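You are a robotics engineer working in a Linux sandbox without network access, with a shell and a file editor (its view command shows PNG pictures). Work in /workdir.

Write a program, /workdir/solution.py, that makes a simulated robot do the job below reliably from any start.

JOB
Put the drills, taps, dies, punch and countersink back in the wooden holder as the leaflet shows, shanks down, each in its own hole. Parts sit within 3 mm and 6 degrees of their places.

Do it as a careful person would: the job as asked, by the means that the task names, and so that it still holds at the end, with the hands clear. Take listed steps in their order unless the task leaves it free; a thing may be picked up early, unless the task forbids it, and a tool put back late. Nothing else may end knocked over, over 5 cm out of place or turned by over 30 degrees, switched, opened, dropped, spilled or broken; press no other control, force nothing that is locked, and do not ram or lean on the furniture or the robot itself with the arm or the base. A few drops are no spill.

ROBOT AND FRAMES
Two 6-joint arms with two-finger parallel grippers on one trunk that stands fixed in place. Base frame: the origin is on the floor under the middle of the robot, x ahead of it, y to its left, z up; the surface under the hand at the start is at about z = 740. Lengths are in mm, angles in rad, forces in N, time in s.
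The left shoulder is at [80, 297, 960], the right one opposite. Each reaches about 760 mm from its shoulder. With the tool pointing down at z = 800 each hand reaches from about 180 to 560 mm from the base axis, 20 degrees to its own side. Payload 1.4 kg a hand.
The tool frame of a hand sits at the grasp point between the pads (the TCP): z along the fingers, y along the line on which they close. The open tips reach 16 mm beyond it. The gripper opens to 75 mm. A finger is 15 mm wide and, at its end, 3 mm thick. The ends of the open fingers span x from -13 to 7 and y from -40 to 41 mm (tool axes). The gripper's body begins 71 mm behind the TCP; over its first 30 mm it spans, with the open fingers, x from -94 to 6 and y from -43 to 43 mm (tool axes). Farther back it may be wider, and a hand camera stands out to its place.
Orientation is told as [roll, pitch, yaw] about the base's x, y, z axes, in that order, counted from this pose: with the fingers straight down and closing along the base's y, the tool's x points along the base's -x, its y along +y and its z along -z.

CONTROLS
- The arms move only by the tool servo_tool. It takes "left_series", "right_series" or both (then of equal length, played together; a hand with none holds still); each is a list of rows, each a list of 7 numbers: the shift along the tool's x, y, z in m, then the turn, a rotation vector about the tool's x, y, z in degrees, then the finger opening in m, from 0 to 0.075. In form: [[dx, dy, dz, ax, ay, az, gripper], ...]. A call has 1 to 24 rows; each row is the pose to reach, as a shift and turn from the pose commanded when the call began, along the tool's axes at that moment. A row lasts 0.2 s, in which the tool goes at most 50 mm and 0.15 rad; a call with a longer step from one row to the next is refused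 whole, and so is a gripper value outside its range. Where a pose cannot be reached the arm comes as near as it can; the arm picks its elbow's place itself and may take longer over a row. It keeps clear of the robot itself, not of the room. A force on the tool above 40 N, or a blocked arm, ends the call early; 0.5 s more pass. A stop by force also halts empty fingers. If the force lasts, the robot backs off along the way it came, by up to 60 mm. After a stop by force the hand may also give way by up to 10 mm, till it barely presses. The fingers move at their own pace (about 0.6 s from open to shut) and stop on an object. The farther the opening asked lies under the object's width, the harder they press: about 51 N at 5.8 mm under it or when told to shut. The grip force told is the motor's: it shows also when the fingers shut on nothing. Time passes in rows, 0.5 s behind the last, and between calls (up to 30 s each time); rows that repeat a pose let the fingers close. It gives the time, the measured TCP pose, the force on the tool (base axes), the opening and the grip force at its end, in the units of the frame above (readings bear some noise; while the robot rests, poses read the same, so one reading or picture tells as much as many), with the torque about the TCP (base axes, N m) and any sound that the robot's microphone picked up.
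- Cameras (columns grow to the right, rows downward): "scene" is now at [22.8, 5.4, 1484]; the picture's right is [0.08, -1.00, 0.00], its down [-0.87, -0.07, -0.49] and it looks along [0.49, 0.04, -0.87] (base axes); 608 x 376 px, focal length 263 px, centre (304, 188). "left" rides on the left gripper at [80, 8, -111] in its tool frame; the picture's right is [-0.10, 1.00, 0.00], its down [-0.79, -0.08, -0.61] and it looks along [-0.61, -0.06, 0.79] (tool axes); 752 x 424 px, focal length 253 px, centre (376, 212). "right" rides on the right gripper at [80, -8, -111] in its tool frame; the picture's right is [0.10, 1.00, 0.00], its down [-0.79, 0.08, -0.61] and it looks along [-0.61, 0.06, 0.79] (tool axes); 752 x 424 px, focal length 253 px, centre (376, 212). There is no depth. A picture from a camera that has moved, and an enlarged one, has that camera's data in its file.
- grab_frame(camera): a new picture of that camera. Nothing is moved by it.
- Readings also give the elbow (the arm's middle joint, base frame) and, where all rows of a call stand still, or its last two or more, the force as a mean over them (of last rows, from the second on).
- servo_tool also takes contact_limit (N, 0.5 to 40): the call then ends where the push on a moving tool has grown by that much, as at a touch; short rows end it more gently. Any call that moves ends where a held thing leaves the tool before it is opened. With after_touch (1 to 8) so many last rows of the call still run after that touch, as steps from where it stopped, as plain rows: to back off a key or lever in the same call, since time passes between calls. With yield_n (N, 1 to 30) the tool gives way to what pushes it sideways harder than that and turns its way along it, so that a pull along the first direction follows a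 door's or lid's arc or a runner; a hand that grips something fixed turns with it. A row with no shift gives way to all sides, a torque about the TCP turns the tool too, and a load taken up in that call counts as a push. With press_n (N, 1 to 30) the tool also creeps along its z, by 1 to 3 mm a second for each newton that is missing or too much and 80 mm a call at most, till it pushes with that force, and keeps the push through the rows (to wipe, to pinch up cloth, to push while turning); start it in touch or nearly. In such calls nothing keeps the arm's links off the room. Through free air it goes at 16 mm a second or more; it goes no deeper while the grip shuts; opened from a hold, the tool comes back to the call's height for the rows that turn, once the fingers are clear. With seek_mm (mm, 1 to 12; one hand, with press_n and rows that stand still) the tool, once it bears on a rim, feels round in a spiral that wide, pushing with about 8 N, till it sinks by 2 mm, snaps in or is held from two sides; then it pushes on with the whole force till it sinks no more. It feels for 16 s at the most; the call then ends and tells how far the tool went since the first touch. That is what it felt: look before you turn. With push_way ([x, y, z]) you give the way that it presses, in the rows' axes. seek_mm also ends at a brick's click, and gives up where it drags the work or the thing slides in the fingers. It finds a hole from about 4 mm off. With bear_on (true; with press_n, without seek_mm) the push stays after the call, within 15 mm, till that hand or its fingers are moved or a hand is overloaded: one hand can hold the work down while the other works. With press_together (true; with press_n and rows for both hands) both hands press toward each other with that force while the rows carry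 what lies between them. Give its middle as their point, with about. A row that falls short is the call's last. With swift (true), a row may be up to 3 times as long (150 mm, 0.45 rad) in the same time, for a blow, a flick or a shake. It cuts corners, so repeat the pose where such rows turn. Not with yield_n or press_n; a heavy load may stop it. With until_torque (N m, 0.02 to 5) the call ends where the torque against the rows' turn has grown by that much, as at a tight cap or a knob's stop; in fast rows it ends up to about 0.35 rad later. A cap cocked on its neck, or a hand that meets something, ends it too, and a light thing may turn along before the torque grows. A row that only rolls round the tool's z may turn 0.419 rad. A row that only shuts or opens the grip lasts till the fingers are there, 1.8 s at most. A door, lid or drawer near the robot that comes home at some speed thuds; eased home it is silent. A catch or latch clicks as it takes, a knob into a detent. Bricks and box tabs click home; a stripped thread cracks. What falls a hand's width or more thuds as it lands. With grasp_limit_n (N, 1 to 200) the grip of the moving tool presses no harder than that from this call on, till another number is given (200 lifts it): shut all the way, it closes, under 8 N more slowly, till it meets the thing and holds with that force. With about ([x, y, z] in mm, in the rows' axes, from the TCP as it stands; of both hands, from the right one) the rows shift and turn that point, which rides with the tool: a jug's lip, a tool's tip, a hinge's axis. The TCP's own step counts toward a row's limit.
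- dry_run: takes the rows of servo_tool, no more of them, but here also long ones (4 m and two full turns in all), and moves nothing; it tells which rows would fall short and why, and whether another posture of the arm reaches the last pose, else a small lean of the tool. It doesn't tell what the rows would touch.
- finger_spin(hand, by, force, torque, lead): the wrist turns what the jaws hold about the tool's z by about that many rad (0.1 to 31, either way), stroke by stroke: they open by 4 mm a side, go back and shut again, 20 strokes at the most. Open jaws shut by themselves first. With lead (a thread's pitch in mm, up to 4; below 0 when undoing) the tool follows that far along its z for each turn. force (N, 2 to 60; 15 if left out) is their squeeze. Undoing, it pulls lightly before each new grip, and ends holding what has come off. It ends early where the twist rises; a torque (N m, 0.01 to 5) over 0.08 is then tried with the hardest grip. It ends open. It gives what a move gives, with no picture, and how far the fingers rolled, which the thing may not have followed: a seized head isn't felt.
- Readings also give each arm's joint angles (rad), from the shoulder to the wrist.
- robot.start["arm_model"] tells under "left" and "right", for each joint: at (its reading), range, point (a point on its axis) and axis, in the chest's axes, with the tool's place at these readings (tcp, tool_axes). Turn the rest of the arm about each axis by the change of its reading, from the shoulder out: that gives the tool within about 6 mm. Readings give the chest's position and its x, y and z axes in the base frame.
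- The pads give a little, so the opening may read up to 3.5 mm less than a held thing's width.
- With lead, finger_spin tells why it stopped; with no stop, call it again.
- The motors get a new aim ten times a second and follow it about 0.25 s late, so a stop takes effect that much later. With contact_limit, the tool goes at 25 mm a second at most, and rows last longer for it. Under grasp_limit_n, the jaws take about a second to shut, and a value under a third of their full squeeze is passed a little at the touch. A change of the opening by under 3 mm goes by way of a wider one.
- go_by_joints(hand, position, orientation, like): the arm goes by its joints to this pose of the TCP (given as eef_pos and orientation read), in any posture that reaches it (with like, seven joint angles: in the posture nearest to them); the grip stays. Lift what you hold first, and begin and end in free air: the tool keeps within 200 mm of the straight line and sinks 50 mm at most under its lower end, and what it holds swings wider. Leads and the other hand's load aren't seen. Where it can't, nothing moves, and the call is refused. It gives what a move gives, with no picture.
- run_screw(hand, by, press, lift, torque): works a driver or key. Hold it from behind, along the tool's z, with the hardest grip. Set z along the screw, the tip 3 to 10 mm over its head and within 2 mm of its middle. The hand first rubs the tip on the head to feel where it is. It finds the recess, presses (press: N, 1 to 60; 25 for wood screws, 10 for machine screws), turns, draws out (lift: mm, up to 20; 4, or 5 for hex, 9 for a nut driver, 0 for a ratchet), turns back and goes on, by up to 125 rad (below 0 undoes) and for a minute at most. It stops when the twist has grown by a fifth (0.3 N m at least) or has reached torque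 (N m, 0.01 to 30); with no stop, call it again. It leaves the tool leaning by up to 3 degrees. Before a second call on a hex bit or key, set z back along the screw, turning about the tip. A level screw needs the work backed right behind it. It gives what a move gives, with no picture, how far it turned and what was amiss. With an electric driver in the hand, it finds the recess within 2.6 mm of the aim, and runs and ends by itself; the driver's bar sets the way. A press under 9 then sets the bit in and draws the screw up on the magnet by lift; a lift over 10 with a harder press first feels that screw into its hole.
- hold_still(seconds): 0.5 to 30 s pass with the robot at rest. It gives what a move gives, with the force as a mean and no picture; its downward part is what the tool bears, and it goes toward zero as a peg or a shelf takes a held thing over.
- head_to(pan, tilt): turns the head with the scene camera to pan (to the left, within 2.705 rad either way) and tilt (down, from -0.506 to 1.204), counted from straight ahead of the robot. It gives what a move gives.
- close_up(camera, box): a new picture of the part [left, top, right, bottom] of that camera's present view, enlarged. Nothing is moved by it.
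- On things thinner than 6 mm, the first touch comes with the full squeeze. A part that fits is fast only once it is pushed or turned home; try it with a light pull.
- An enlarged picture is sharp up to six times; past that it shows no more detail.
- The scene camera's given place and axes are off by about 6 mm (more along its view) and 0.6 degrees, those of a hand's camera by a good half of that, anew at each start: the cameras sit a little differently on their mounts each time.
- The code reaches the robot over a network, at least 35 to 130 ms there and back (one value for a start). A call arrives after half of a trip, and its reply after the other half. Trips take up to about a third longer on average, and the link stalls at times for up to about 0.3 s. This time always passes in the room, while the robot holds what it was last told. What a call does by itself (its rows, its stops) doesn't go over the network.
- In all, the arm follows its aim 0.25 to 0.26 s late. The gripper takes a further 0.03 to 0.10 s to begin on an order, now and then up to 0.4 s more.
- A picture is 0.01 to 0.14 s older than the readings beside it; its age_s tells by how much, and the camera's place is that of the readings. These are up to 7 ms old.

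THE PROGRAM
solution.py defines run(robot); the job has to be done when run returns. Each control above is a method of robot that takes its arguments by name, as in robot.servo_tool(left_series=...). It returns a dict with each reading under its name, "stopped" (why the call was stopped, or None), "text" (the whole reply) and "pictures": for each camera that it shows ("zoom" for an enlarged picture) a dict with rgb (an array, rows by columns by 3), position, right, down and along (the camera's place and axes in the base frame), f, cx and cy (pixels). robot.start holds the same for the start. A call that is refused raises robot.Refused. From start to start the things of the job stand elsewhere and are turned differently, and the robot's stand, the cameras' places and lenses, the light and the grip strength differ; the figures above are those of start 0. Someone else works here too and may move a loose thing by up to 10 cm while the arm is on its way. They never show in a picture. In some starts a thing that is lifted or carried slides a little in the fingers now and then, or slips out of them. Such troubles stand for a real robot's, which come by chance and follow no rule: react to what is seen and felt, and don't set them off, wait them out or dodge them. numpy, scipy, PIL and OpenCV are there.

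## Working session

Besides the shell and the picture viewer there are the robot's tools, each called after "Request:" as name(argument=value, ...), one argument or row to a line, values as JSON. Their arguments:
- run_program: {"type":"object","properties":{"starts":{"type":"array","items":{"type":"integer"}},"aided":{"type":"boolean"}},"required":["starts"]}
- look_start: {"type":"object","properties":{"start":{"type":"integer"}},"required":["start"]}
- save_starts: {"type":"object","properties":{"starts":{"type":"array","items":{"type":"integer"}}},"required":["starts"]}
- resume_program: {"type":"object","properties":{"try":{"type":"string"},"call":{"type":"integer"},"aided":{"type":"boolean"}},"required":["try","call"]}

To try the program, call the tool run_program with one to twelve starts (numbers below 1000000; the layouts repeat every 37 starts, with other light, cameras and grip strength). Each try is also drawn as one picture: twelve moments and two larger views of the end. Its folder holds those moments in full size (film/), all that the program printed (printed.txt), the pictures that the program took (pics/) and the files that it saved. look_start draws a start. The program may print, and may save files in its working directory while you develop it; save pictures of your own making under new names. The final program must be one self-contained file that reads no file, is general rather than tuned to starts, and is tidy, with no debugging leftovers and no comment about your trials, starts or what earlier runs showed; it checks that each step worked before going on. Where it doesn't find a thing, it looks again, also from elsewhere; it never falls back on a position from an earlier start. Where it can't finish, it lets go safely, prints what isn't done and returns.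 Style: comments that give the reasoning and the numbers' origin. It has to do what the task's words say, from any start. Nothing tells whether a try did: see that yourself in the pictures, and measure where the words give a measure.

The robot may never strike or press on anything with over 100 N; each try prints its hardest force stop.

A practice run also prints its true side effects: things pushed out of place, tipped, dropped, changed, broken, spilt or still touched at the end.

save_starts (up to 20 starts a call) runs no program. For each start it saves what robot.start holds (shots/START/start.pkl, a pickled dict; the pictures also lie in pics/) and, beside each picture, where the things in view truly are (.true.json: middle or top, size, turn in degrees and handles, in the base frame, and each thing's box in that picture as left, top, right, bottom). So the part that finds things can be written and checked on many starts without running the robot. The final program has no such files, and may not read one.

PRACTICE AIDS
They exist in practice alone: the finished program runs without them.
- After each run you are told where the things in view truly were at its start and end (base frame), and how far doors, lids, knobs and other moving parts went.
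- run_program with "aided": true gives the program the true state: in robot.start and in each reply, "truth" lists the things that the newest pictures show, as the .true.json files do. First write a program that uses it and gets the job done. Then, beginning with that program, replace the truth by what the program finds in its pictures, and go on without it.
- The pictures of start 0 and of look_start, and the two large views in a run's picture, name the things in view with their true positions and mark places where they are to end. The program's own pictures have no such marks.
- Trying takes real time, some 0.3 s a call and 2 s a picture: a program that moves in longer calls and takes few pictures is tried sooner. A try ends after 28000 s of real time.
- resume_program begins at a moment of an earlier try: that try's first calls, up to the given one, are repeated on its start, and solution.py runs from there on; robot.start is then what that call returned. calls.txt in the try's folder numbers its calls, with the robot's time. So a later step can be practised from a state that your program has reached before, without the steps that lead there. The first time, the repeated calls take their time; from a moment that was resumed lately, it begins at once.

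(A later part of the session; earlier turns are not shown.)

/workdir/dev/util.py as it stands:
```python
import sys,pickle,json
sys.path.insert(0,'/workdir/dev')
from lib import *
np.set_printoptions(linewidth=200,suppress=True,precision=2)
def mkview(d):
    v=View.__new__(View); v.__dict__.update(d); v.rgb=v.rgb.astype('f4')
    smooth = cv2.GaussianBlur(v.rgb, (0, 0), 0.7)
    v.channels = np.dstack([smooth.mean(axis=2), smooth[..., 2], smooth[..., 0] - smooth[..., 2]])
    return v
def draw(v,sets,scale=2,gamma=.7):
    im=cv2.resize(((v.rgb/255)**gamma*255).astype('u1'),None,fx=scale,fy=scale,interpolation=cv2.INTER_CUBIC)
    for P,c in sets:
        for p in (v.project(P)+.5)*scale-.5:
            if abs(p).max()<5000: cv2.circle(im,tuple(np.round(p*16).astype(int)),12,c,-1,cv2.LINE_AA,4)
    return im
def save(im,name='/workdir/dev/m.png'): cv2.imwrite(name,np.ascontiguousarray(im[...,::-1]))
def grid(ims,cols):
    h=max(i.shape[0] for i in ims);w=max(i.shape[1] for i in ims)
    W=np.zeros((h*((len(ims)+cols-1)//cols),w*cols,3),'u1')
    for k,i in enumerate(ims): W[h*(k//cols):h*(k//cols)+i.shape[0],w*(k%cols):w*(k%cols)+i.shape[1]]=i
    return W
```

```bash
cd /workdir/dev; cat dv.py t52.py off.py drops.py quiet.py; cat dr.py; cp -r src /tmp/src_ctx10a
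```

```text
# dv.py run:call ... : enlarged views of the first stray search after that call, with the best fit and the truth
from off import *
from tt import true_holder
ims=[]
for a in sys.argv[1:]:
    r,n=a.split(':'); run,D,T,S=load(r); n=int(n); Ht=true_holder(T,S)
    i=next(i for i,d in enumerate(D) if d[0]=='stray' and d[2][0][0]>=n); R=[]
    for d in D[i+1:]:
        if d[0]!='refine': break
        R.append(d)
    name=D[i][4]; t=next(true_of(T,k,name) for k in sorted(T) if k>=n and true_of(T,k,name)); B,J=bench_of(run,D[i][3]); p=B.names[name]
    c=carry(B.holder.pose@inverse(Ht),t['centre']); near=[d for d in R if norm(p.middle(d[6][1])-c)<40]
    d=max(near,key=lambda d:d[6][0]) if near else None; top=max(R,key=lambda d:d[6][0])
    print(a,name,{k:t[k] for k in t if k in('tilt','foot_top_z')},'near',d and (round(d[6][0],2),(p.middle(d[6][1])-c).round(),round(tilt(d[6][1]))),'top',round(top[6][0],2))
    for k,cam in (d or D[i])[2]:
        v=getview(run,k,cam); sc=1 if d else 3
        im=draw(v,[(carry(d[6][1],B.visible(v,p,d[6][1]).points),(0,0,255))] if d else [],sc,.8); q=(v.project(c)*sc).astype(int).clip(0,np.array(im.shape[1::-1]))
        ims.append(np.ascontiguousarray(np.pad(im,((200,200),(200,200),(0,0)))[q[1]+200-150:q[1]+350,q[0]+200-150:q[0]+350]))
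    if len(ims)%2: ims.append(ims[-1]*0)
save(grid(ims,4))
from off import *
import lib
from PIL import Image
run,D,T,S=load('039*')
calls=[int(l.split()[0]) for l in open(run+'/calls.txt') if ('close_up' in l or 'grab_frame' in l) and int(l.split()[0])>=249]
def getview(run,n,cam):
    f=sorted(glob.glob(run+'/pics/*.png'))[calls.index(n+251)]; j=json.load(open(f[:-4]+'.json'))
    j['rgb']=np.array(Image.open(f).convert('RGB')); v=View(j); v.camera=cam; return v
for i,d in enumerate(D):
    if d[0]!='stray': continue
    r=D[i+1]; B,J=bench_of('039_start1020',d[3]); p=B.names['punch']; lib.TRACE.clear()
    def views(dd):
        vs=[getview(run,n,cam) for n,cam in dd[2]]
        return vs
    cur={}
    def look(arm,*e):
        if arm==0: cur['v']=views(r if e else d)
        return cur['v'][arm]
    B.look=look; q=find_stray(B,[0,1],p,d[5]); print('\n'.join(lib.TRACE))
    if q is not None: print(carry(inverse(B.holder.pose),[at_rest(B,p,q)[:3,3],carry(at_rest(B,p,q),89*UP)]).round(1))
# offline helpers: rebuild a Bench from a dump
from util import *
from ov import getview
import glob
class FakeRobot:
    def __init__(s,start): s.start=start
def load(run):
    run=glob.glob(f'/workdir/runs/{run}')[0]
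    D,T,S=pickle.load(open(run+'/dumps.pkl','rb')); return run,D,T,S
_st={}
def bench_of(run,snap):
    s=run+'/start.pkl' if glob.glob(run+'/start.pkl') else f"/workdir/shots/{int(run.split('start')[-1])%37}/start.pkl"
    if s not in _st: _st[s]=Bench(FakeRobot(pickle.load(open(s,'rb'))))
    B=_st[s]; names={getattr(t,'name',type(t).__name__):t for t in (B.holder,B.rack,B.leaflet,*B.parts)}
    for n,(pose,place,spread) in snap['things'].items():
        t=names[n]; t.pose=None if pose is None else pose.copy(); t.spread=spread
        if isinstance(t,Part): t.place=place
    for a,d in zip(B.arms,snap['arms']):
        for k,v in d.items(): setattr(a,k,v.copy() if hasattr(v,'copy') else v)
        a.load=names.get(d['load'])
    B.names=names; B.rack.put(B.rack.pose)
    J=Job.__new__(Job); J.bench=B; J.planner=Planner(B); B.things()
    return B,J
TN=dict(zip(['6.8 mm drill','8.5 mm drill','10.2 mm drill','14 mm drill','M8 tap','M10 tap','M12 tap','M16 tap','M8 die','M10 die','M12 die','M16 die','punch','countersink'],
  [f'{a} {b}' for b in ('twist drill','thread tap','thread die') for a in ('smallest','small','large','largest')]+['red dot punch','gold countersink']))
def true_of(T,n,name):
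    return next((t for t in T.get(n,[]) if t['name']==TN[name]),None)


# ---- dev: provoke drops ----
import random
DROP = dict(chance=0.55, left=None, rng=random.Random())
_play = Arm.play
def play(self, aims, opening=None, **o):
    part = self.load
    if part is not None and DROP.get('part') is not part:
        DROP['part'] = part
        DROP['left'] = DROP['rng'].choice([2, 2, 2, 3, 4, 4, 5]) if part.name not in DROP and DROP['rng'].random() < DROP['chance'] * (0.5 if part.kind == 'die' else 1) else None
    if part is not None and DROP['left'] is not None and opening in (None, 0) and not o:
        DROP['left'] -= 1
        if DROP['left'] == 0:
            DROP['left'] = None; DROP[part.name] = 1
            k = DROP['rng'].randrange(len(aims))
            if k: _play(self, aims[:k], opening)
            _play(self, (aims[k:k + 2] + [aims[-1]])[:2], 2 * part.radius + 3.5)
            _play(self, [self.aim] * 2, 0)
            self.stopped = 'left the tool (provoked)'; trace('PROVOKED', part.name)
            return
    _play(self, aims, opening, **o)
Arm.play = play

import builtins
def print(*a, **k):
    if not str(a[0]).startswith('Setback'): builtins.print(*a, **k)
# dr.py RUNPREFIX : one line for each drop and what followed
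import sys,glob,re,pickle
from off import *
from tt import true_holder
for run in sorted(glob.glob(f'/workdir/runs/{sys.argv[1]}*')):
    D,T,S=pickle.load(open(run+'/dumps.pkl','rb')); Ht=inverse(true_holder(T,S)); L=open(run+'/trace.txt').read().split('\n')
    ev=[(int(l.split()[0][1:]),l.split(' ',1)[1]) for l in L if re.match(r'#\d+ ',l)]
    print(run.split('/')[-1],'L',int(run.split('start')[-1])%37,open(run+'/printed.txt').read().strip().split('\n')[-2][:150])
    done=0
    for n,e in ev:
        if not e.startswith('LOST') or n<done: continue
        name=e[5:e.index(' [')]
        t=next((true_of(T,k,name) for k in sorted(T) if k>n and true_of(T,k,name)),None)
        rest=[(m,x) for m,x in ev if m>n]; end=next((m for m,x in rest if x.startswith('grip') and not x.startswith('grip '+name)),10**6); done=end
        seq=[x for m,x in rest if m<=end]
        sb=[re.sub(r'^SETBACK the |'+re.escape(name)+' ','',x)[:26] for x in seq if x.startswith('SETBACK')]; st=sum(x.startswith('staging') for x in seq)
        ok=S['things'][name][1]
        if len(sys.argv)>2 or len(sb)>1 or ok!='seat': print(f'   #{n}-{min(end,ev[-1][0])}',name,t and (carry(Ht,t['centre']).round().astype(int).tolist(),t['tilt']),'st',st,sb[:7],'' if ok=='seat' else 'FAIL '+str(ok))
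        else: print('   ok',end='')
    print()
```

```bash
cd /workdir/dev; cat src/10_geometry*; cat harness.py
```

```text
"""Put the drills, taps, dies, punch and countersink back in their wooden holder.

The holes have under a millimetre of play, while the arms' readings are off by millimetres and
degrees, so the job is done by sight. The shapes of the things are known, their places are not.
Their edges are matched to the pictures: that first finds them, and then, since the holder is
screwed down, corrects an arm's error each time that its camera looks.

The parts go back in the leaflet's order: drills, punch, taps, countersink, dies. One hand takes
a part. Both hands' cameras measure how it sits in the fingers and line its foot up over its
hole, into which it is let down in short steps, and they check it once it has been let go. A
part that has been moved or has slipped out is searched for, and taken from where it is found.

Lengths are in mm, and angles in rad where degrees are not named.
"""

from contextlib import suppress
from functools import lru_cache
from itertools import islice, product

import cv2
import numpy as np
from scipy.linalg import block_diag
from scipy.spatial import ConvexHull
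from scipy.spatial.distance import cdist
from scipy.spatial.transform import Rotation

UP = np.array([0.0, 0.0, 1.0])
TOOL_DOWN = np.diag([-1.0, 1.0, -1.0])      # the tool's axes at orientation zero


# ---------------------------------------------------------------------------------------
# Poses (4 x 4 matrices, lengths in mm) and convex solids
# ---------------------------------------------------------------------------------------

def frame(axes=None, origin=(0, 0, 0)):
    pose = np.eye(4)
    if axes is not None:
        pose[:3, :3] = axes
    pose[:3, 3] = origin
    return pose


def turn(vector):
    return cv2.Rodrigues(np.asarray(vector, float))[0]


def turn_vector(axes):
    return Rotation.from_matrix(axes).as_rotvec()


def inverse(pose):
    return frame(pose[:3, :3].T, -pose[:3, :3].T @ pose[:3, 3])


def carry(pose, points):
    return np.asarray(points, float) @ pose[:3, :3].T + pose[:3, 3]


def flat_frame(x, y, z, yaw=0.0):
    return frame(turn([0, 0, yaw]), (x, y, z))


def flat_frames(spots, yaws):
    """flat_frame() for rows of (x, y, z) and their yaws."""
    poses = np.tile(np.eye(4), (len(spots), 1, 1))
    poses[:, 0, 0] = poses[:, 1, 1] = np.cos(yaws)
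    poses[:, 1, 0], poses[:, 0, 1] = np.sin(yaws), -np.sin(yaws)
    poses[:, :3, 3] = spots
    return poses


def facing(feet, axes, eye):
    """Poses of round things with these feet and axes, spun so that the eye lies toward their -x."""
    axes = np.broadcast_to(axes, feet.shape)
    across = unit(np.cross(axes, feet - eye))
    poses = np.tile(np.eye(4), (len(feet), 1, 1))
    poses[:, :3] = np.stack([np.cross(across, axes), across, axes, feet], axis=-1)
    return poses


def tilt(pose):
    """Degrees between the pose's z and the vertical."""
    return np.degrees(np.arccos(np.clip(pose[2, 2], -1, 1)))


def lies(pose):
    return bool(tilt(pose) > 45)


def bearing(vectors):
    return np.arctan2(vectors[..., 1], vectors[..., 0])


def nudged(pose, step):
    """The pose shifted by step[:3] and turned about its origin by step[3:] (base axes)."""
    return frame(turn(step[3:]) @ pose[:3, :3], pose[:3, 3] + step[:3])


def offset(pose, target):
    """The step that nudged() needs to take pose to target."""
    return np.r_[target[:3, 3] - pose[:3, 3], turn_vector(target[:3, :3] @ pose[:3, :3].T)]


def shifted(pose, shift):
    return frame(pose[:3, :3], pose[:3, 3] + shift)


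def hand_axes(heading, lean):
    """Tool axes with level jaws: the fingers lean by `lean` degrees from straight down
    toward `heading` (degrees from the base's x); the camera trails behind them."""
    return turn([0, 0, np.radians(heading)]) @ turn([0, -np.radians(lean), 0]) @ TOOL_DOWN


def unit(vectors):
    return vectors / np.maximum(np.linalg.norm(vectors, axis=-1, keepdims=True), 1e-9)


def norm(vector):
    return float(np.linalg.norm(vector))


def ring(count):
    """Level unit vectors all round."""
    angles = (np.arange(count) + 0.5) * 2 * np.pi / count
    return np.c_[np.cos(angles), np.sin(angles), np.zeros(count)]


def lattice(*axes):
    """All combinations of the axes' values, as rows."""
    return np.stack(np.meshgrid(*axes, indexing="ij"), -1).reshape(-1, len(axes)).astype(float)


def steps(half, step):
    """Values from -half to half, zero among them."""
    count = int(half / step + 1e-6)
    return step * np.arange(-count, count + 1)


class Solid:
    """The convex hull of some corners, kept as its faces' planes."""

    def __init__(self, corners):
        self.corners = np.reshape(corners, (-1, 3))
        planes = np.unique(ConvexHull(self.corners).equations.round(4), axis=0)
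        self.normals, self.levels = planes[:, :3], planes[:, 3]
        self.low, self.high = self.corners.min(axis=0), self.corners.max(axis=0)

    def clearance(self, points, enough):
        """The points' least distance from it (a little too small at its edges), up to `enough`."""
        near = points[np.all((points > self.low - enough) & (points < self.high + enough), axis=1)]
        return (near @ self.normals.T + self.levels).max(axis=1).min(initial=enough)

    def hides(self, eye, points, margin=1.0):
        """Whether the lines of sight to the points pass through it, widened by margin."""
        outside = self.normals @ eye + self.levels - margin
        rate = (points - eye) @ self.normals.T
        crossing = -outside / np.where(np.abs(rate) < 1e-9, 1e-9, rate)
        enters = np.where(rate < 0, crossing, 0).max(axis=1)
        return enters < np.where(rate >= 0, crossing, 1).min(axis=1).clip(max=1)




# ---- dev harness ----
import sys, copy, pickle, time, traceback, json
_run = run
class Counted:
    def __init__(s, r): s.r = r; s.n = 0; s.start = r.start; s.Refused = r.Refused; s.clock = 0
    def __getattr__(s, name):
        f = getattr(s.r, name)
        def g(*a, **k):
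            s.n += 1; out = f(*a, **k); s.clock = out.get('clock', s.clock)
            if 'truth' in out and name in ('grab_frame','close_up'): TRUTH[s.n] = out['truth']
            if name == 'servo_tool':
                sd = 'left' if 'left_series' in k else 'right'
                MOVES.append(f"#{s.n} {sd} rows {len(k[sd+'_series'])} pos {np.round(out[sd+'_eef_pos'])} ori {np.round(out[sd+'_orientation'],2)} F {np.round(out[sd+'_force'])} gap {out[sd+'_finger_gap']} elbow {np.round(out[sd+'_elbow'])} q {np.round(out[sd+'_joint angles'],2)} by {sys._getframe(3).f_code.co_name}<{sys._getframe(4).f_code.co_name}")
            if s.n > LIMIT: raise KeyboardInterrupt
            if out.get('stopped'): trace('STOPPED', s.n, out['stopped'])
            t = out.get('text', '')
            for l in t.splitlines():
                if any(w in l.lower() for w in ('sound', 'thud', 'click', 'short', 'heard')): trace('TEXT', s.n, l[:200])
            return out
        return g
LIMIT = 10**6; MOVES = []; LOG = []; TRUTH = {}; DUMPS = []
def snap(b):
    return dict(things={getattr(t,'name',type(t).__name__):(t.pose, getattr(t,'place',None), t.spread) for t in (b.holder,b.rack,b.leaflet,*b.parts)},
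                arms=[dict({k:v for k,v in vars(a).items() if k in ('angles','error','spread','gap','opening','mount','hold','aim','told','mount_share')}, load=a.load and a.load.name) for a in b.arms])
def run(robot):
    R = Counted(robot); t0 = time.time(); pickle.dump(dict(robot.start), open('start.pkl', 'wb'))
    _trace = globals()['trace']
    globals()['trace'] = lambda *a: _trace(f'#{R.n}', *a)
    _pic, _meas = Arm.picture, Bench.measure
    def pic(self, *a, **k):
        v = _pic(self, *a, **k); v.n = R.n; return v
    def meas(self, views, thing, *a, **k):
      out = _meas(self, views, thing, *a, **k)
      for view in views:
        e = self.visible(view, thing, out[0])
        LOG.append((getattr(view, 'n', -1), view.camera, getattr(thing, 'name', 'rack'), out[0], min(out[2]), carry(out[0], e.points).astype('f4')))
      return out
    Arm.picture, Bench.measure = pic, meas
    _vol = Job.views_of_load
    def vol(self, arm, lookers):
        views = _vol(self, arm, lookers)
        DUMPS.append((sys._getframe(1).f_code.co_name, arm.side, [(v.n, v.camera) for v in views], copy.deepcopy(snap(self.bench))))
        return views
    Job.views_of_load = vol
    _ex = Bench.examine
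    def ex(self, arm, view, part, rough, level):
        if level < 4: DUMPS.append(('examine', arm.side, [(view.n, view.camera)], copy.deepcopy(snap(self)), part.name))
        self.seen = rough
        out = _ex(self, arm, view, part, rough, level)
        LOG.append((view.n, view.camera, part.name, self.seen, out[0], carry(self.seen, self.visible(view, part, self.seen).points).astype('f4')))
        return out
    Bench.examine = ex
    G = globals(); _rf, _lr = G['refine'], G['likely_rests']
    def rf(bench, views, part, pose):
        out = _rf(bench, views, part, pose)
        DUMPS.append(('refine', None, [(v.n, v.camera) for v in views], copy.deepcopy(snap(bench)), part.name, pose, out))
        for view in views: LOG.append((view.n, view.camera, part.name, out[1], out[0], carry(out[1], bench.visible(view, part, out[1]).points).astype('f4')))
        return out
    def lr(bench, views, part, centre):
        DUMPS.append(('stray', None, [(v.n, v.camera) for v in views], copy.deepcopy(snap(bench)), part.name, centre))
        return _lr(bench, views, part, centre)
    G['refine'], G['likely_rests'] = rf, lr
    _init = Job.__init__; J = []
    def init(self, r): _init(self, r); J.append(self)
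    Job.__init__ = init
    try: _run(R)
    except BaseException as e:
        TRACE.append(traceback.format_exc()); print('EXC', repr(e)[:150])
    finally:
        open('trace.txt', 'w').write('\n'.join(TRACE) + '\n')
        b = J[0].bench; open('moves.txt', 'w').write('\n'.join(MOVES) + '\n')
        pickle.dump((LOG, b.holder.pose), open('log.pkl', 'wb'))
        pickle.dump((DUMPS, TRUTH, snap(b)), open('dumps.pkl', 'wb'))
        print('calls', R.n, 'clock', round(R.clock), 'real', round(time.time() - t0), 'seated', sum(p.place == 'seat' for p in b.parts), 'setbacks', sum('SETBACK' in l for l in TRACE), 'lost', sum('LOST' in l for l in TRACE))
```

```bash
cd /workdir/dev; cat tt.py | head -30; awk '{n=substr($1,2)+0; if(n>=525 && n<=570) print}' ../runs/040_start2025/trace.txt | cut -c1-220 | head -70
```

```text
# tt.py RUN FROM TO NAME [skip-regex]: trace with true pose of one part (true holder frame)
from off import *
import re
def true_holder(T,S):
    P={p.name:p for p in make_parts()}; A=[];Bq=[]
    for name,p in P.items():
        if S['things'][name][1]=='seat' and p.kind!='die':
            t=next((true_of(T,n,name) for n in sorted(T,reverse=True) if true_of(T,n,name)),None)
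            if t: A.append(p.seat[:2]); Bq.append(t['centre'][:2])
    A=np.array(A);Bq=np.array(Bq); H=S['things']['Holder'][0]
    if len(A)<3: return H
    a=A-A.mean(0);b=Bq-Bq.mean(0); yaw=np.arctan2((a[:,0]*b[:,1]-a[:,1]*b[:,0]).sum(),(a*b).sum())
    F=flat_frame(0,0,740,yaw); F[:2,3]=Bq.mean(0)-F[:2,:2]@A.mean(0); return F
if __name__=='__main__':
    run,D,T,S=load(sys.argv[1]+'*'); a,b=int(sys.argv[2]),int(sys.argv[3]); name=next(n for n in TN if sys.argv[4] in n)
    skip=sys.argv[5] if len(sys.argv)>5 else 'orient|gold|refine|die [0-9]'
    H=inverse(true_holder(T,S)); last=None; lines={}
    for l in open(run+'/trace.txt'):
        m=re.match(r'#(\d+) ',l)
        if m and not re.search(skip,l): lines.setdefault(int(m[1]),[]).append(l.rstrip()[:130])
    for n in range(a,b+1):
        t=true_of(T,n,name)
        if t:
            c=carry(H,t['centre'])
            if last is None or norm(c-last)>1: print(f'   true@{n}',c.round(1),'tilt',round(t['tilt']),'yaw',round(t['yaw'])); last=c
        for l in lines.get(n,[]): print(l)
#526 orient right False [446] [0.97] [-0.01 0.02 0.04 0 0 0] [0 -0]
#527 orient left False [228] [0.72] [0.27 0.46 0.11 -0 0 0] [-0 -0]
#527 load [0.96 0.86] [0.03 -0.03 -0] [-0.04 0]
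#527 hover miss [-0.15 0.72 4.84]
#529 orient left False [236] [0.66] [0.04 -0.16 -0.04 0 0 -0] [-0 0]
#529 sunk [-0 0.35 -4.78] [1.3 0.5 1.1]
#531 orient left False [215] [0.59] [-0.24 0.3 0.02 0 -0 0] [0 -0]
#531 sunk [-0.45 0.67 -16.81] [0.4 2.1 1.5]
#533 orient left False [135] [0.63] [0.21 -0.38 0.03 -0 -0 0] [0 0]
#533 sunk [0.54 -0.67 -23.84] [-1.3 1 2.9]
#536 orient right False [587 57] [0.94 0.07] [-0.04 -0.02 -0.02 -0 0 -0] [0 -0.03]
#537 orient left False [194] [0.75] [-0.55 -0.02 -0.65 -0 0 -0] [-0 0]
#537 check M16 tap [0.69 0.8] 0.39
#537 settle M16 tap [0.31 -0.33 0.27] 0.54
#537 grip M12 tap [left 30 27]
#541 orient left False [373 72] [0.83 0.1] [1.2 -3.63 3.97 0 -0.01 0] [0.02 -0.01]
#542 orient left False [89 73] [0.88 0.05] [-0.08 -0.39 -0.37 -0 -0 0] [0.06 -0.06]
#542 examine M12 tap [13.91 136.3 4.02] [-0 0.01 0.01] [0.03 0.5]
#542 gold -0.1
#542 SETBACK the M12 tap is not where it was
#543 grip M12 tap [left 30 27]
#545 orient left False [382 72] [0.88 0.1] [-0.23 -0.11 0.79 0 -0 0] [0 0.01]
#546 orient left False [94 72] [0.95 0.08] [-0.03 -0.37 -0.36 -0 -0 0] [0.01 0.07]
#546 examine M12 tap [13.86 135.99 4.02] [0 -0 -0] [0.03 0.5]
#546 gold -0.1
#546 SETBACK the M12 tap is not where it was
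#549 orient left False [482 206] [0.94 0.13] [-0.07 2.04 1.24 0 -0 0.01] [-0.1 -0.11]
#551 orient right False [397 242] [0.93 0.26] [0.61 1.92 0.74 0.01 -0.01 0.01] [-0.07 0.21]
#551 grip M12 tap [left 30 27]
#553 orient left False [386 72] [0.88 0.1] [-1.2 -2.94 -1.23 -0 0 -0.01] [0.01 0.04]
#554 orient left False [95 74] [0.89 0.08] [-0 -0.23 -0.36 -0 0 0] [0.1 -0.13]
#554 examine M12 tap [13.85 135.98 4.02] [0 -0 -0] [0.05 0.5]
#554 gold -0.1
#554 SETBACK the M12 tap is not where it was
#555 grip M12 tap [left 30 27]
#557 orient left False [373 69] [0.88 0.12] [0.46 0.73 0.26 0 -0 -0] [-0.01 -0]
#558 orient left False [91 69] [0.9 0.07] [-0.01 -0.21 -0.3 -0 0 0] [0.06 -0.16]
#558 examine M12 tap [13.92 136.31 4.02] [-0 0.01 0.01] [0.02 0.52]
#558 gold -0.1
#558 SETBACK the M12 tap is not where it was
#561 orient left False [481 206] [0.94 0.13] [0.51 1.74 0.64 0 -0 0.01] [-0.07 -0]
#563 orient right False [407 242] [0.93 0.25] [-0.28 -0.05 0.23 -0 -0 -0] [-0.05 0.2]
#563 grip M12 tap [left 50 27]
#566 orient left False [282 61] [0.76 0.07] [-1.23 -1.69 -1.85 0 0.01 -0] [-0.03 -0]
#567 orient left False [58 61] [0.91 0.02] [0.13 -0.15 0.19 -0 -0 0] [-0.03 0.03]
#567 examine M12 tap [13.9 136.33 4.02] [-0.01 0.02 0.01] [0.04 0.53]
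#567 gold -0.09
#567 SETBACK the M12 tap is not where it was
#568 grip M12 tap [left 40 27]
```

```bash
cd /workdir/dev; export OMP_NUM_THREADS=1; python3 dr.py 040
```

```text
040_start2000 L 2 All the parts are in the holder.
   ok   ok   #402-642 countersink ([-100, -309, 8], 82) st 0 ['is not where it was', 'is not where it was', 'is not where it was', 'is not where it was', 'is not where it was', 'is not where it was', 'is not where it was'] 

040_start2001 L 3 Not done: the 14 mm drill is not in its place.
   ok   #60-368 14 mm drill ([169, 267, -733], 90) st 0 ['is not where it was', 'SETBACK there is no free w', 'is not where it was', 'SETBACK there is no free w', 'SETBACK there is no free w', 'SETBACK there is no free w', 'is not where it was'] FAIL loose
   ok   ok   ok   ok   ok   ok
040_start2003 L 5 Not done: the M12 tap was not found.
   #103-267 8.5 mm drill ([-74, 161, 29], 90) st 6 ['is not where it was', 'is not where it was', 'is not where it was', 'is not where it was', 'is not where it was', 'is not where it was'] 
   ok   ok   #461-724 M12 tap ([35, 112, 52], 21) st 0 ['is not between the fingers', 'is not between the fingers'] FAIL None
   ok   ok   ok
040_start2007 L 9 Not done: the 8.5 mm drill was not found.
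   #100-232 8.5 mm drill ([67, -52, 4], 90) st 0 [] FAIL None
   ok   ok   ok   ok   ok   ok   ok
040_start2010 L 12 Not done: the 14 mm drill is not in its place.
   #59-109 14 mm drill ([85, -173, 7], 90) st 2 [] FAIL loose
   ok   ok   ok   ok   ok   ok
040_start2013 L 15 All the parts are in the holder.
   ok   ok   ok   ok   ok   ok   ok
040_start2019 L 21 Not done: the 10.2 mm drill is not in its place; the 6.8 mm drill was not found; the M12 tap was not found; the M10 tap was not found.
   ok   #131-171 10.2 mm drill ([42, 153, 56], 38) st 2 [] FAIL loose
   #228-452 6.8 mm drill ([-46, 117, 52], 30) st 4 ['is not where it was', 'is not where it was', 'SETBACK there is no free w', 'is not where it was'] FAIL None
   ok   #621-860 M12 tap ([13, 111, 42], 0) st 4 ['is not between the fingers', 'is not between the fingers', 'is not where it was', 'is not where it was', 'is not between the fingers', 'is not between the fingers', 'cannot be made out in the '] FAIL None
   #875-1027 M10 tap ([-16, 157, 50], 22) st 2 ['SETBACK there is no free w', 'is not between the fingers'] FAIL None
   ok
040_start2025 L 27 All the parts are in the holder.
   #107-359 8.5 mm drill ([-101, 115, 54], 31) st 2 ['is not between the fingers', 'is not between the fingers'] 
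   ok   ok   ok   #1281-1641 M12 tap ([59, 159, 19], 112) st 3 ['does not go into its hole', 'does not go into its hole', 'cannot be put in as it is ', 'cannot be put in as it is '] 
   ok
```

```bash
cd /workdir/dev; tail -n 12 ../runs/040_start2013/trace.txt | cut -c1-200; grep -c ' rack ' ../runs/040_start2025/trace.txt; grep ' rack ' ../runs/040_start2025/trace.txt | cut -c1-200; cat src/40_arm.py
```

```text
#794 orient right False [160 114] [0.76 0.96] [-0 -0.39 0.29 -0 -0 -0] [0.01 -0.08]
#794 load [0.91] [-0.02 0 -0.01] [0.03 0]
#794 sunk [-0.96 -1.52 0.98] [5.6 6.3 -1.5]
#796 orient right False [152 112] [0.79 0.96] [0.11 0.07 1.99 0 -0 0] [-0.02 -0.12]
#796 load [0.88] [-0.01 0.02 0.02] [0.04 0.02]
#796 sunk [1.33 1.27 0.38] [-7.8 -9.8 1.7]
#798 orient right False [163 114] [0.73 0.96] [-0.17 -0.27 -2.29 -0 0 0] [-0.01 0.06]
#798 load [0.91] [-0.01 -0.01 -0.01] [0.03 0.02]
#798 sunk [-0.43 -0.99 -2.17] [7.2 9.6 -3.2]
#801 orient right False [159 135] [0.77 0.99] [0 0.55 -0.5 0 -0 0] [0.18 0.19]
#801 check M8 die [0.96] 0.63
#801 settle M8 die [0.45 -0.18 -0.16] 0.1
1
#7 rack [1.27 0.99 0.83] [1.09 0.88 0.85] [0.63 0.55 0.81] [0.72 0.55 0.8] [1.26 0.99 0.83] [1.11 0.9 0.82] [0.73 0.54 0.86] [0.69 0.55 0.89]
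# ---------------------------------------------------------------------------------------
# An arm: its kinematics, the error of its readings, and moves that allow for its friction
# ---------------------------------------------------------------------------------------

JOINTS = [0, 1, 3, 4, 5, 6]     # the third of the seven listed joints is a dummy
# How far each joint trails its aim when it has been moving (rad), from slow ramps up and down.
# The shoulder's share grows with its load, so it is given per 500 mm of reach.
TRAIL = np.array([0.0045, 0.018, 0.008, 0.006, 0.008, 0.009])
ROW_MM, ROW_RAD = 32.0, 0.10    # under the limits of a row, with room for the trail
# The readings are off by some degrees in the joints, and the holder's place, from which all
# else is counted, by a centimetre or two.
FIRST_SPREAD = np.diag([0.03, 0.02, 0.02, 0.04, 0.04, 0.03, 15, 15, 5]) ** 2
# What the arm keeps clear of, as dry_run tells it, in the chest's axes: a box and the shoulders.
TRUNK = [block((-300, 162), (-420, 420), (-500, -90)),
         *([(58 + 62 * np.cos(a), y + 62 * np.sin(a), z)
            for a in np.arange(12) * np.pi / 6 for z in (-200, 120)] for y in (-298, 298))]
# Balls that hold an arm, to keep the two apart: along its links, and (x, y, z, radius) of the gripper.
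LINK_BALLS, LINK_RADIUS = 14, 48.0
GRIPPER_BALLS = np.array([(10, 0, 30, 30), (0, 0, -10, 45), (-45, 0, -65, 70), (-47, 0, -130, 45),
                          (-90, 0, -160, 55), (30, 0, -125, 20), (85, 0, -125, 30)], float)


class Setback(Exception):
    """A step did not work out; what is known of the things has been brought up to date."""


class Arm:
    """The true pose is taken as that of the read joint angles plus six offsets, and a shift of
    the arm's base. These nine errors are a Kalman state which every picture corrects."""

    def __init__(self, robot, side):
        self.robot, self.side = robot, side
        start = robot.start
        model = start["arm_model"][side]
        chest = frame(np.array(start["chest axes"]).T, start["chest position"])
        self.home = np.array(model["at"])[JOINTS]
        self.limits = np.array(model["range"])[JOINTS]
        self.limits[2, 0] = 0.4         # a straighter elbow adds no reach and steers badly
        self.points = carry(chest, np.array(model["point"])[JOINTS])
        self.axes = unit(np.array(model["axis"])[JOINTS] @ chest[:3, :3].T)
        self.tool = chest @ frame(Rotation.from_matrix(np.array(model["tool_axes"]).T).as_matrix(),
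                                  model["tcp"])
        self.base = self.points[0]
        self.trunk = [Solid(carry(chest, corners)) for corners in TRUNK]
        self.error, self.spread = np.zeros(9), FIRST_SPREAD.copy()
        self.angles = self.home.copy()
        self.take(start)
        self.aim = self.angles.copy()   # joint angles of the commanded pose
        self.opening = self.gap
        self.mount = self.told_mount = inverse(self.told) @ View(start["pictures"][side]).camera
        self.mount_share = 0.0          # how much of the fingers' edges agreed with that mount
        self.bumps = 0                  # how often it has been stopped by force
        self.load = self.hold = None    # the part in the fingers, and its pose in the tool's frame

    def forward(self, angles):
        """The tool's pose, and each joint's axis and a point on it."""
        axes, origin = np.eye(3), np.zeros(3)
        ways, pivots = np.empty((6, 3)), np.empty((6, 3))
        for i, angle in enumerate(angles - self.home):
            ways[i], pivots[i] = axes @ self.axes[i], axes @ self.points[i] + origin
            axes = axes @ turn(self.axes[i] * angle)
            origin = pivots[i] - axes @ self.points[i]
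        return frame(axes, origin) @ self.tool, ways, pivots

    def backward(self, pose, guess):
        """Joint angles for a pose by damped Newton steps, and whether they reach it."""
        angles, scale = np.array(guess, float), np.array([1, 1, 1, 250, 250, 250])
        for _ in range(20):
            now, ways, pivots = self.forward(angles)
            miss = np.r_[pose[:3, 3] - now[:3, 3],
                         cv2.Rodrigues(pose[:3, :3] @ now[:3, :3].T)[0][:, 0]] * scale
            if norm(miss) < 0.02:
                return angles, True
            slopes = np.vstack([np.cross(ways, now[:3, 3] - pivots).T, ways.T]) * scale[:, None]
            step = np.linalg.solve(slopes.T @ slopes + 4 * np.eye(6), slopes.T @ miss)
            angles += step * min(1, 0.5 / np.abs(step).max())
            angles[2] = max(angles[2], 0.25)        # keeps the elbow up
        return angles, False

    def heading_to(self, point):
        """The direction from the arm's base to a point, in degrees."""
        return np.degrees(bearing(point - self.base))

    def angles_for(self, pose, guess=None):
        """The readings at which the tool truly is at pose, and the room left to the joints'
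        ends (rad; negative if it cannot be reached)."""
        if guess is None:
            swing = np.radians(self.heading_to(pose[:3, 3]) - self.heading_to(self.tool[:3, 3]))
            guess = np.array([self.home[0] + self.axes[0, 2] * swing, 0.7, 1.2, 1.0, np.pi / 2, 0.0])
        angles, reached = self.backward(shifted(pose, -self.error[6:]), guess + self.error[:6])
        angles -= self.error[:6]
        room = min((angles - self.limits[:, 0]).min(), (self.limits[:, 1] - angles).min())
        return angles, room if reached else -1.0

    def pose(self, error=None):
        """Where the tool truly is."""
        error = self.error if error is None else error
        return shifted(self.forward(self.angles + error[:6])[0], error[6:])

    def pose_at(self, angles):
        """Where the tool truly is at these readings."""
        return shifted(self.forward(angles + self.error[:6])[0], self.error[6:])

    def balls(self, angles):
        """Centres and radii of balls that hold the arm: its links first, then the gripper."""
        pose, _, pivots = self.forward(angles + self.error[:6])
        links = [np.linspace(pivots[i], pivots[i + 1], LINK_BALLS // 2) for i in (1, 2)]
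        centres = np.vstack([*links, carry(pose, GRIPPER_BALLS[:, :3])]) + self.error[6:]
        return centres, np.r_[np.full(LINK_BALLS, LINK_RADIUS), GRIPPER_BALLS[:, 3]]

    def off_trunk(self, angles, opening, enough):
        """The gripper's distance from the trunk, which the robot judges by its readings."""
        skin = carry(self.forward(angles)[0], gripper_skin(round(opening)))
        return min(solid.clearance(skin, enough) for solid in self.trunk)

    def doubt_at(self, point):
        """The covariance of where a fixed point seems to be from this hand."""
        _, ways, pivots = self.forward(self.angles)
        slopes = np.c_[np.cross(ways, point - pivots).T, np.eye(3)]
        return slopes @ self.spread @ slopes.T

    def camera(self, error=None):
        return self.pose(error) @ self.mount

    def note(self, told, guess):
        """Note a reading of the pose, which tells the joint angles finer than they are read."""
        angles = self.backward(told, guess)[0]
        # The offsets drift with posture and load, and backlash shifts them at each reversal.
        moved = np.abs(angles - self.angles)
        drift = 0.003 * min(1.0, moved.max() / 0.01) + 0.01 * np.minimum(moved, 1.0)
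        self.spread[:6, :6] += np.diag(drift ** 2)
        self.told, self.angles = told, angles

    def take(self, reply):
        side = self.side
        axes = Rotation.from_euler("xyz", reply[side + "_orientation"]).as_matrix() @ TOOL_DOWN
        self.note(frame(axes, reply[side + "_eef_pos"]), np.array(reply[side + "_joint angles"])[JOINTS])
        self.gap = reply[side + "_finger_gap"]
        self.force = np.array(reply[side + "_force"])  # trace
        self.stopped = reply["stopped"] or ("out of reach" if "out of reach" in reply["text"] else None)

    def trail(self):
        reach = norm((self.told[:3, 3] - self.base)[:2])
        return TRAIL * [1, np.clip(reach / 500, 0.5, 1.3), 1, 1, 1, 1]

    def play(self, aims, opening=None, **options):
        """Send joint aims as rows of servo_tool."""
        self.opening = self.opening if opening is None else opening
        begin = inverse(self.forward(self.aim)[0])
        moves = [begin @ self.forward(aim)[0] for aim in aims]
        rows = [[*(move[:3, 3] / 1000).tolist(), *np.degrees(turn_vector(move[:3, :3])).tolist(),
                 float(np.clip(self.opening, 0, 75)) / 1000] for move in moves]
        self.take(self.robot.servo_tool(**{self.side + "_series": rows}, **options))
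        self.aim = aims[-1].copy()
        self.bumps += any(word in (self.stopped or "") for word in ("force", "block"))

    def move(self, *targets, opening=None, row_mm=ROW_MM, touching=False, **options):
        """Take the tool on straight lines through the true poses `targets`. Each joint is aimed
        ahead by its trail, in the direction in which it is going. False if it was stopped."""
        trail = self.trail()

        def lead():
            return np.clip(self.aim - self.angles, -trail, trail)

        angles, turning_point, aims = self.angles, self.angles.copy(), []
        going = np.zeros(6)
        for pose in poses_along([self.pose(), *targets], row_mm):
            angles = self.angles_for(pose, angles)[0]
            change = angles - turning_point
            moves = np.abs(change) > 0.0015         # less than that is lost in stick and slip
            going = np.where(moves, np.sign(change), going)
            turning_point = np.where(moves, angles, turning_point)
            aims.append(angles + np.where(going != 0, going * trail, lead()))
        # A step is longer where a joint turns back, or where the command lay beyond what it pushed,
        # and is then split so as to stay under a row's 50 mm and 0.15 rad.
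        aims = [between for last, aim in zip([self.aim, *aims], aims) for between in np.linspace(
            last, aim, 1 + len(poses_along([self.forward(last)[0], self.forward(aim)[0]], 42, 0.13)))[1:]]
        for first in range(0, len(aims), 24):
            self.play(aims[first:first + 24], opening, **options)
            if self.stopped:
                self.aim = self.angles.copy()
                return False
        if not touching:
            # The commanded pose cannot be read. In free air a joint that has moved lies about
            # its trail behind it, which keeps the estimate from wandering. All joints are corrected
            # by one share, since near full stretch their differences cancel at the tool.
            likely = self.angles + np.where(going != 0, going * trail, lead())
            excess = self.aim - likely
            self.aim = likely + 0.4 * excess / max(1, np.abs(excess / trail).max() / 2)
        return True

    def grip(self, opening, rows=2, **options):
        self.play([self.aim] * rows, opening, **options)

    def picture(self, at=None, zoom=1):
        """A view from this hand's camera, enlarged round the point `at`, placed as well as known."""
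        if zoom == 1:
            view = View(self.robot.grab_frame(camera=self.side)["pictures"][self.side])
        else:
            whole = View(self.robot.start["pictures"][self.side])
            size = np.round(whole.size / zoom)
            corner = np.clip(np.round(whole.project(at, self.camera()) - size / 2), 0, whole.size - size)
            box = [int(value) for value in (*corner, *(corner + size))]
            view = View(self.robot.close_up(camera=self.side, box=box)["pictures"]["zoom"])
        self.note(view.camera @ inverse(self.told_mount), self.angles)      # it may have crept
        view.camera = self.camera()
        return view

    def find_fingers(self):
        """Correct the camera's place on the hand by where it shows the open fingers' ends,
        unless they have shown well before."""
        if self.mount_share > 0.75:
            return
        view = self.picture(carry(self.pose(), (0, 0, 16)), 4)
        told = self.told_mount
        view.camera, edges = told, finger_edges(self.gap)
        shifts = lattice(steps(11, 1), steps(11, 1), steps(18, 2)) @ told[:3, :3].T
        guess = shifts[np.argmax(scan(view, edges, flat_frames(shifts, 0), 1.0))]
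        shift, _, shares = fit_edges([(view, edges)], lambda shift: [shifted(told, -shift)], np.zeros(3),
                                     np.eye(3) / 5 ** 2, 2, [shifted(told, -guess)])
        trace("fingers", self.side, shift, shares)
        if shares[0] > max(0.5, self.mount_share):
            self.mount, self.mount_share = shifted(self.told_mount, -shift), shares[0]


def poses_along(corners, row_mm, row_rad=ROW_RAD):
    """Poses on the straight lines from the first of the corners through the others."""
    poses = []
    for start, end in zip(corners, corners[1:]):
        step = offset(start, end)
        count = int(np.ceil(max(norm(step[:3]) / row_mm, norm(step[3:]) / row_rad, 1)))
        poses += [nudged(start, step * i / count) for i in range(1, count + 1)]
    return poses
```

```bash
cd /workdir/dev; export OMP_NUM_THREADS=1; python3 tt.py 040_start2003 103 200 8.5 'orient|gold|die [0-9]' | head -60; python3 tt.py 040_start2010 50 110 '14 mm' 'orient|gold|die [0-9]' | head -30
```

```text
#103 LOST 8.5 mm drill [-125.11 115.77 55.94] 0
   true@107 [-74.2 161.1  29. ] tilt 90 yaw -73
#110 refine [-82 159 29] 88 -163 [0.76 0.59 -1.41]
#110 refine [-81 159 30] 90 17 [0.79 0.7 1.81]
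#110 refine [-82 159 29] 88 -163 [0.76 0.59 -1.41]
#110 refine [-81 159 30] 90 17 [0.79 0.7 1.81]
#110 refine [-81 159 28] 88 -163 [0.75 0.6 -1.43]
#110 refine [-73 162 29] 90 17 [0.74 0.95 1.13]
#112 refine [-116 150 48] 3 160 [0.54 0.15 0]
#112 refine [-108 150 29] 88 19 [0.35 0.14 0.84]
#112 refine [-111 148 30] 87 -158 [0.34 0.32 -0.72]
#114 refine [-85 160 66] 1 169 [0.37 0.25 0]
#116 refine [-85 216 17] 75 175 [0.35 0.15 -0.12]
#116 refine [-96 216 21] 113 0 [0.32 0.19 0.01]
#116 refine [-111 218 26] 68 178 [0.26 0.22 -0.03]
#116 refine [-102 218 20] 125 9 [0.29 0.1 -0.18]
#116 refine [-110 152 62] 3 86 [0.44 0.18 0]
#116 settle 8.5 mm drill [-153.12 195.83 21.22] 89.91
#116 grip 8.5 mm drill None
#116 staging 8.5 mm drill [-153 65 4.25]
#120 examine 8.5 mm drill [-111.28 149.93 29.26] [-0 0 0] [0.37 0.94]
#120 SETBACK the 8.5 mm drill is not where it was
#132 refine [-80 159 29] 90 17 [0.83 0.66 2.3]
#132 refine [-76 161 30] 90 -163 [0.76 0.64 -1.28]
#132 refine [-81 160 28] 90 17 [0.82 0.66 2.31]
#132 refine [-78 162 29] 90 -163 [0.82 0.53 -1.19]
#134 refine [-111 151 42] 13 178 [0.42 0.33 0]
#134 refine [-79 160 29] 89 -161 [0.73 0.44 -1.17]
#134 refine [-77 160 29] 90 17 [0.7 0.64 1.29]
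#134 refine [-109 152 60] 2 141 [0.39 0.17 0]
#134 refine [-106 151 27] 89 21 [0.31 0.06 1.76]
#134 refine [-106 151 30] 90 -163 [0.34 0.71 -1.33]
#136 refine [-52 210 7] 85 167 [0.04 0 0.04]
#136 refine [-55 208 5] 87 -20 [0.03 0.08 0.14]
#138 refine [-83 209 15] 73 178 [0 0 -0.52]
#138 refine [-85 210 15] 108 -3 [0 0 0.43]
#138 settle 8.5 mm drill [-159.91 193.73 21.04] 89.68
#138 grip 8.5 mm drill None
#138 staging 8.5 mm drill [-153 65 4.25]
#142 examine 8.5 mm drill [-114.03 149.65 30.17] [0.01 0.01 0.01] [0.26 1]
#142 SETBACK the 8.5 mm drill is not where it was
#149 refine [-72 163 28] 90 17 [0.92 0.71 1.04]
#149 refine [-77 162 27] 95 -163 [0.81 0.6 -1.06]
#149 refine [-76 161 29] 89 -162 [0.78 0.54 -1.12]
#149 refine [-72 163 29] 90 17 [0.89 0.51 1.01]
#151 refine [-111 152 42] 6 53 [0.44 0.26 0]
#151 refine [-112 151 59] 1 140 [0.4 0.12 0]
#153 refine [-55 209 3] 90 166 [0.09 0.4 -0.08]
#153 refine [-61 210 1] 88 -16 [0 0.18 -0.02]
#153 refine [-81 218 5] 89 168 [0.03 0.29 0.15]
#153 refine [-80 216 5] 90 -10 [0.02 0.1 -0.05]
#153 refine [-53 209 1] 90 166 [0.1 0.35 -0.06]
#153 refine [-53 213 1] 90 -14 [0.03 0.27 -0.01]
#155 refine [-76 164 71] 2 174 [0.2 0.2 0]
#155 settle 8.5 mm drill [-151.92 197.03 20.1] 90.49
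#155 grip 8.5 mm drill None
#155 staging 8.5 mm drill [-153 65 4.25]
#159 examine 8.5 mm drill [-106.57 152.11 30.15] [0.01 0 0.01] [0.28 1]
#159 SETBACK the 8.5 mm drill is not where it was
#171 refine [-73 162 29] 90 17 [0.89 0.89 1.1]
   true@51 [  43.1 -147.5  103. ] tilt 1 yaw 101
   true@53 [  43.1 -148.5  102. ] tilt 1 yaw 101
#55 load [0.98 0.91] [-1.16 1.94 0.46] [0.5 1.01]
#58 PROVOKED 14 mm drill
#58 SETBACK the left arm was stopped: left the tool (provoked)
#59 LOST 14 mm drill [44.38 -155.83 34.67] 0
   true@63 [  85.1 -173.3    7. ] tilt 90 yaw 3
#66 refine [96 -172 6] 88 89 [0.28 0.15 -1.34]
#66 refine [99 -178 7] 90 -87 [0.32 0.8 1.39]
#66 refine [96 -172 6] 88 89 [0.28 0.15 -1.34]
#66 refine [99 -178 7] 90 -87 [0.32 0.8 1.39]
#68 refine [76 -180 29] 112 -60 [0.26 0.3 -0.05]
#68 refine [77 -176 25] 70 112 [0.23 0.11 -0.7]
#68 refine [76 -180 29] 112 -60 [0.26 0.3 -0.05]
#68 refine [77 -176 25] 70 112 [0.23 0.11 -0.7]
#70 refine [36 -100 86] 0 19 [0.16 0.15 0]
#70 refine [78 -158 25] 71 115 [0.21 0.29 -0.71]
#70 refine [85 -166 20] 110 -64 [0.2 0.14 0.94]
#72 refine [79 -145 23] 70 116 [0.2 0.37 -0.36]
#72 refine [79 -145 25] 107 -68 [0.26 0.16 1.03]
#74 refine [44 -157 79] 1 -29 [0.22 0.16 0]
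#76 refine [34 -49 89] 6 37 [0.09 0.04 0]
#76 settle 14 mm drill [53.99 31.26 -0.71] 90.25
#76 grip 14 mm drill None
#76 staging 14 mm drill None
#83 refine [85 -176 11] 93 -89 [0.18 0.06 1.86]
#83 refine [82 -173 10] 90 92 [0.16 0.64 -1.96]
#85 refine [85 -137 12] 89 -88 [0.15 0 0.28]
#85 refine [87 -138 9] 92 91 [0.16 0.01 -0.34]
#85 refine [88 -136 9] 84 -92 [0.21 0 0.26]
```

```bash
cd /workdir/dev; export OMP_NUM_THREADS=1; cat ov.py | head -30; python3 ov.py 040_start2003 2 3 120:8.5:200 159:8.5:200 110:8.5:200 && echo done
```

```text
# ov.py RUNDIR scale cols n[:name][:crop]... : overlays of logged measurements
from util import *
import glob
from PIL import Image
def getview(run,n,cam=None):
    n-=sum(int(l.split()[0][1:])<n for l in open(run+'/trace.txt') if 'was refused' in l and l.startswith('#'))
    calls=[int(l.split()[0]) for l in open(run+'/calls.txt') if 'close_up' in l or 'grab_frame' in l]
    f=sorted(glob.glob(f'{run}/pics/*.png'),key=lambda f:int(f.split('/')[-1].split('_')[0]))[3:][calls.index(n)]; j=json.load(open(f[:-4]+'.json'))
    j['rgb']=np.array(Image.open(f).convert('RGB')); v=View(j)
    if cam is not None: v.camera=cam
    return v
if __name__=='__main__':
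    run=glob.glob(f'/workdir/runs/{sys.argv[1]}*')[0]; LOG,H=pickle.load(open(run+'/log.pkl','rb')); sc=float(sys.argv[2]); ims=[]
    for a in sys.argv[4:]:
        n,name,crop=(a.split(':')+['',''])[:3]; n=int(n); E=[e for e in LOG if e[0]==n and name in e[2]]
        v=getview(run,n,E[-1][1] if E else None); im=draw(v,[(E[-1][5],(255,0,0))] if E else [],sc,.8)
        if crop and E:
            c=(v.project(E[-1][5]).mean(0)*sc).astype(int); h=int(int(crop)*sc); im=im[max(0,c[1]-h):c[1]+h,max(0,c[0]-h):c[0]+h]
        im=np.ascontiguousarray(im); cv2.putText(im,str(n),(3,14),0,.5,(0,0,255),1); ims.append(im)
    save(grid(ims,int(sys.argv[3])))
done
```

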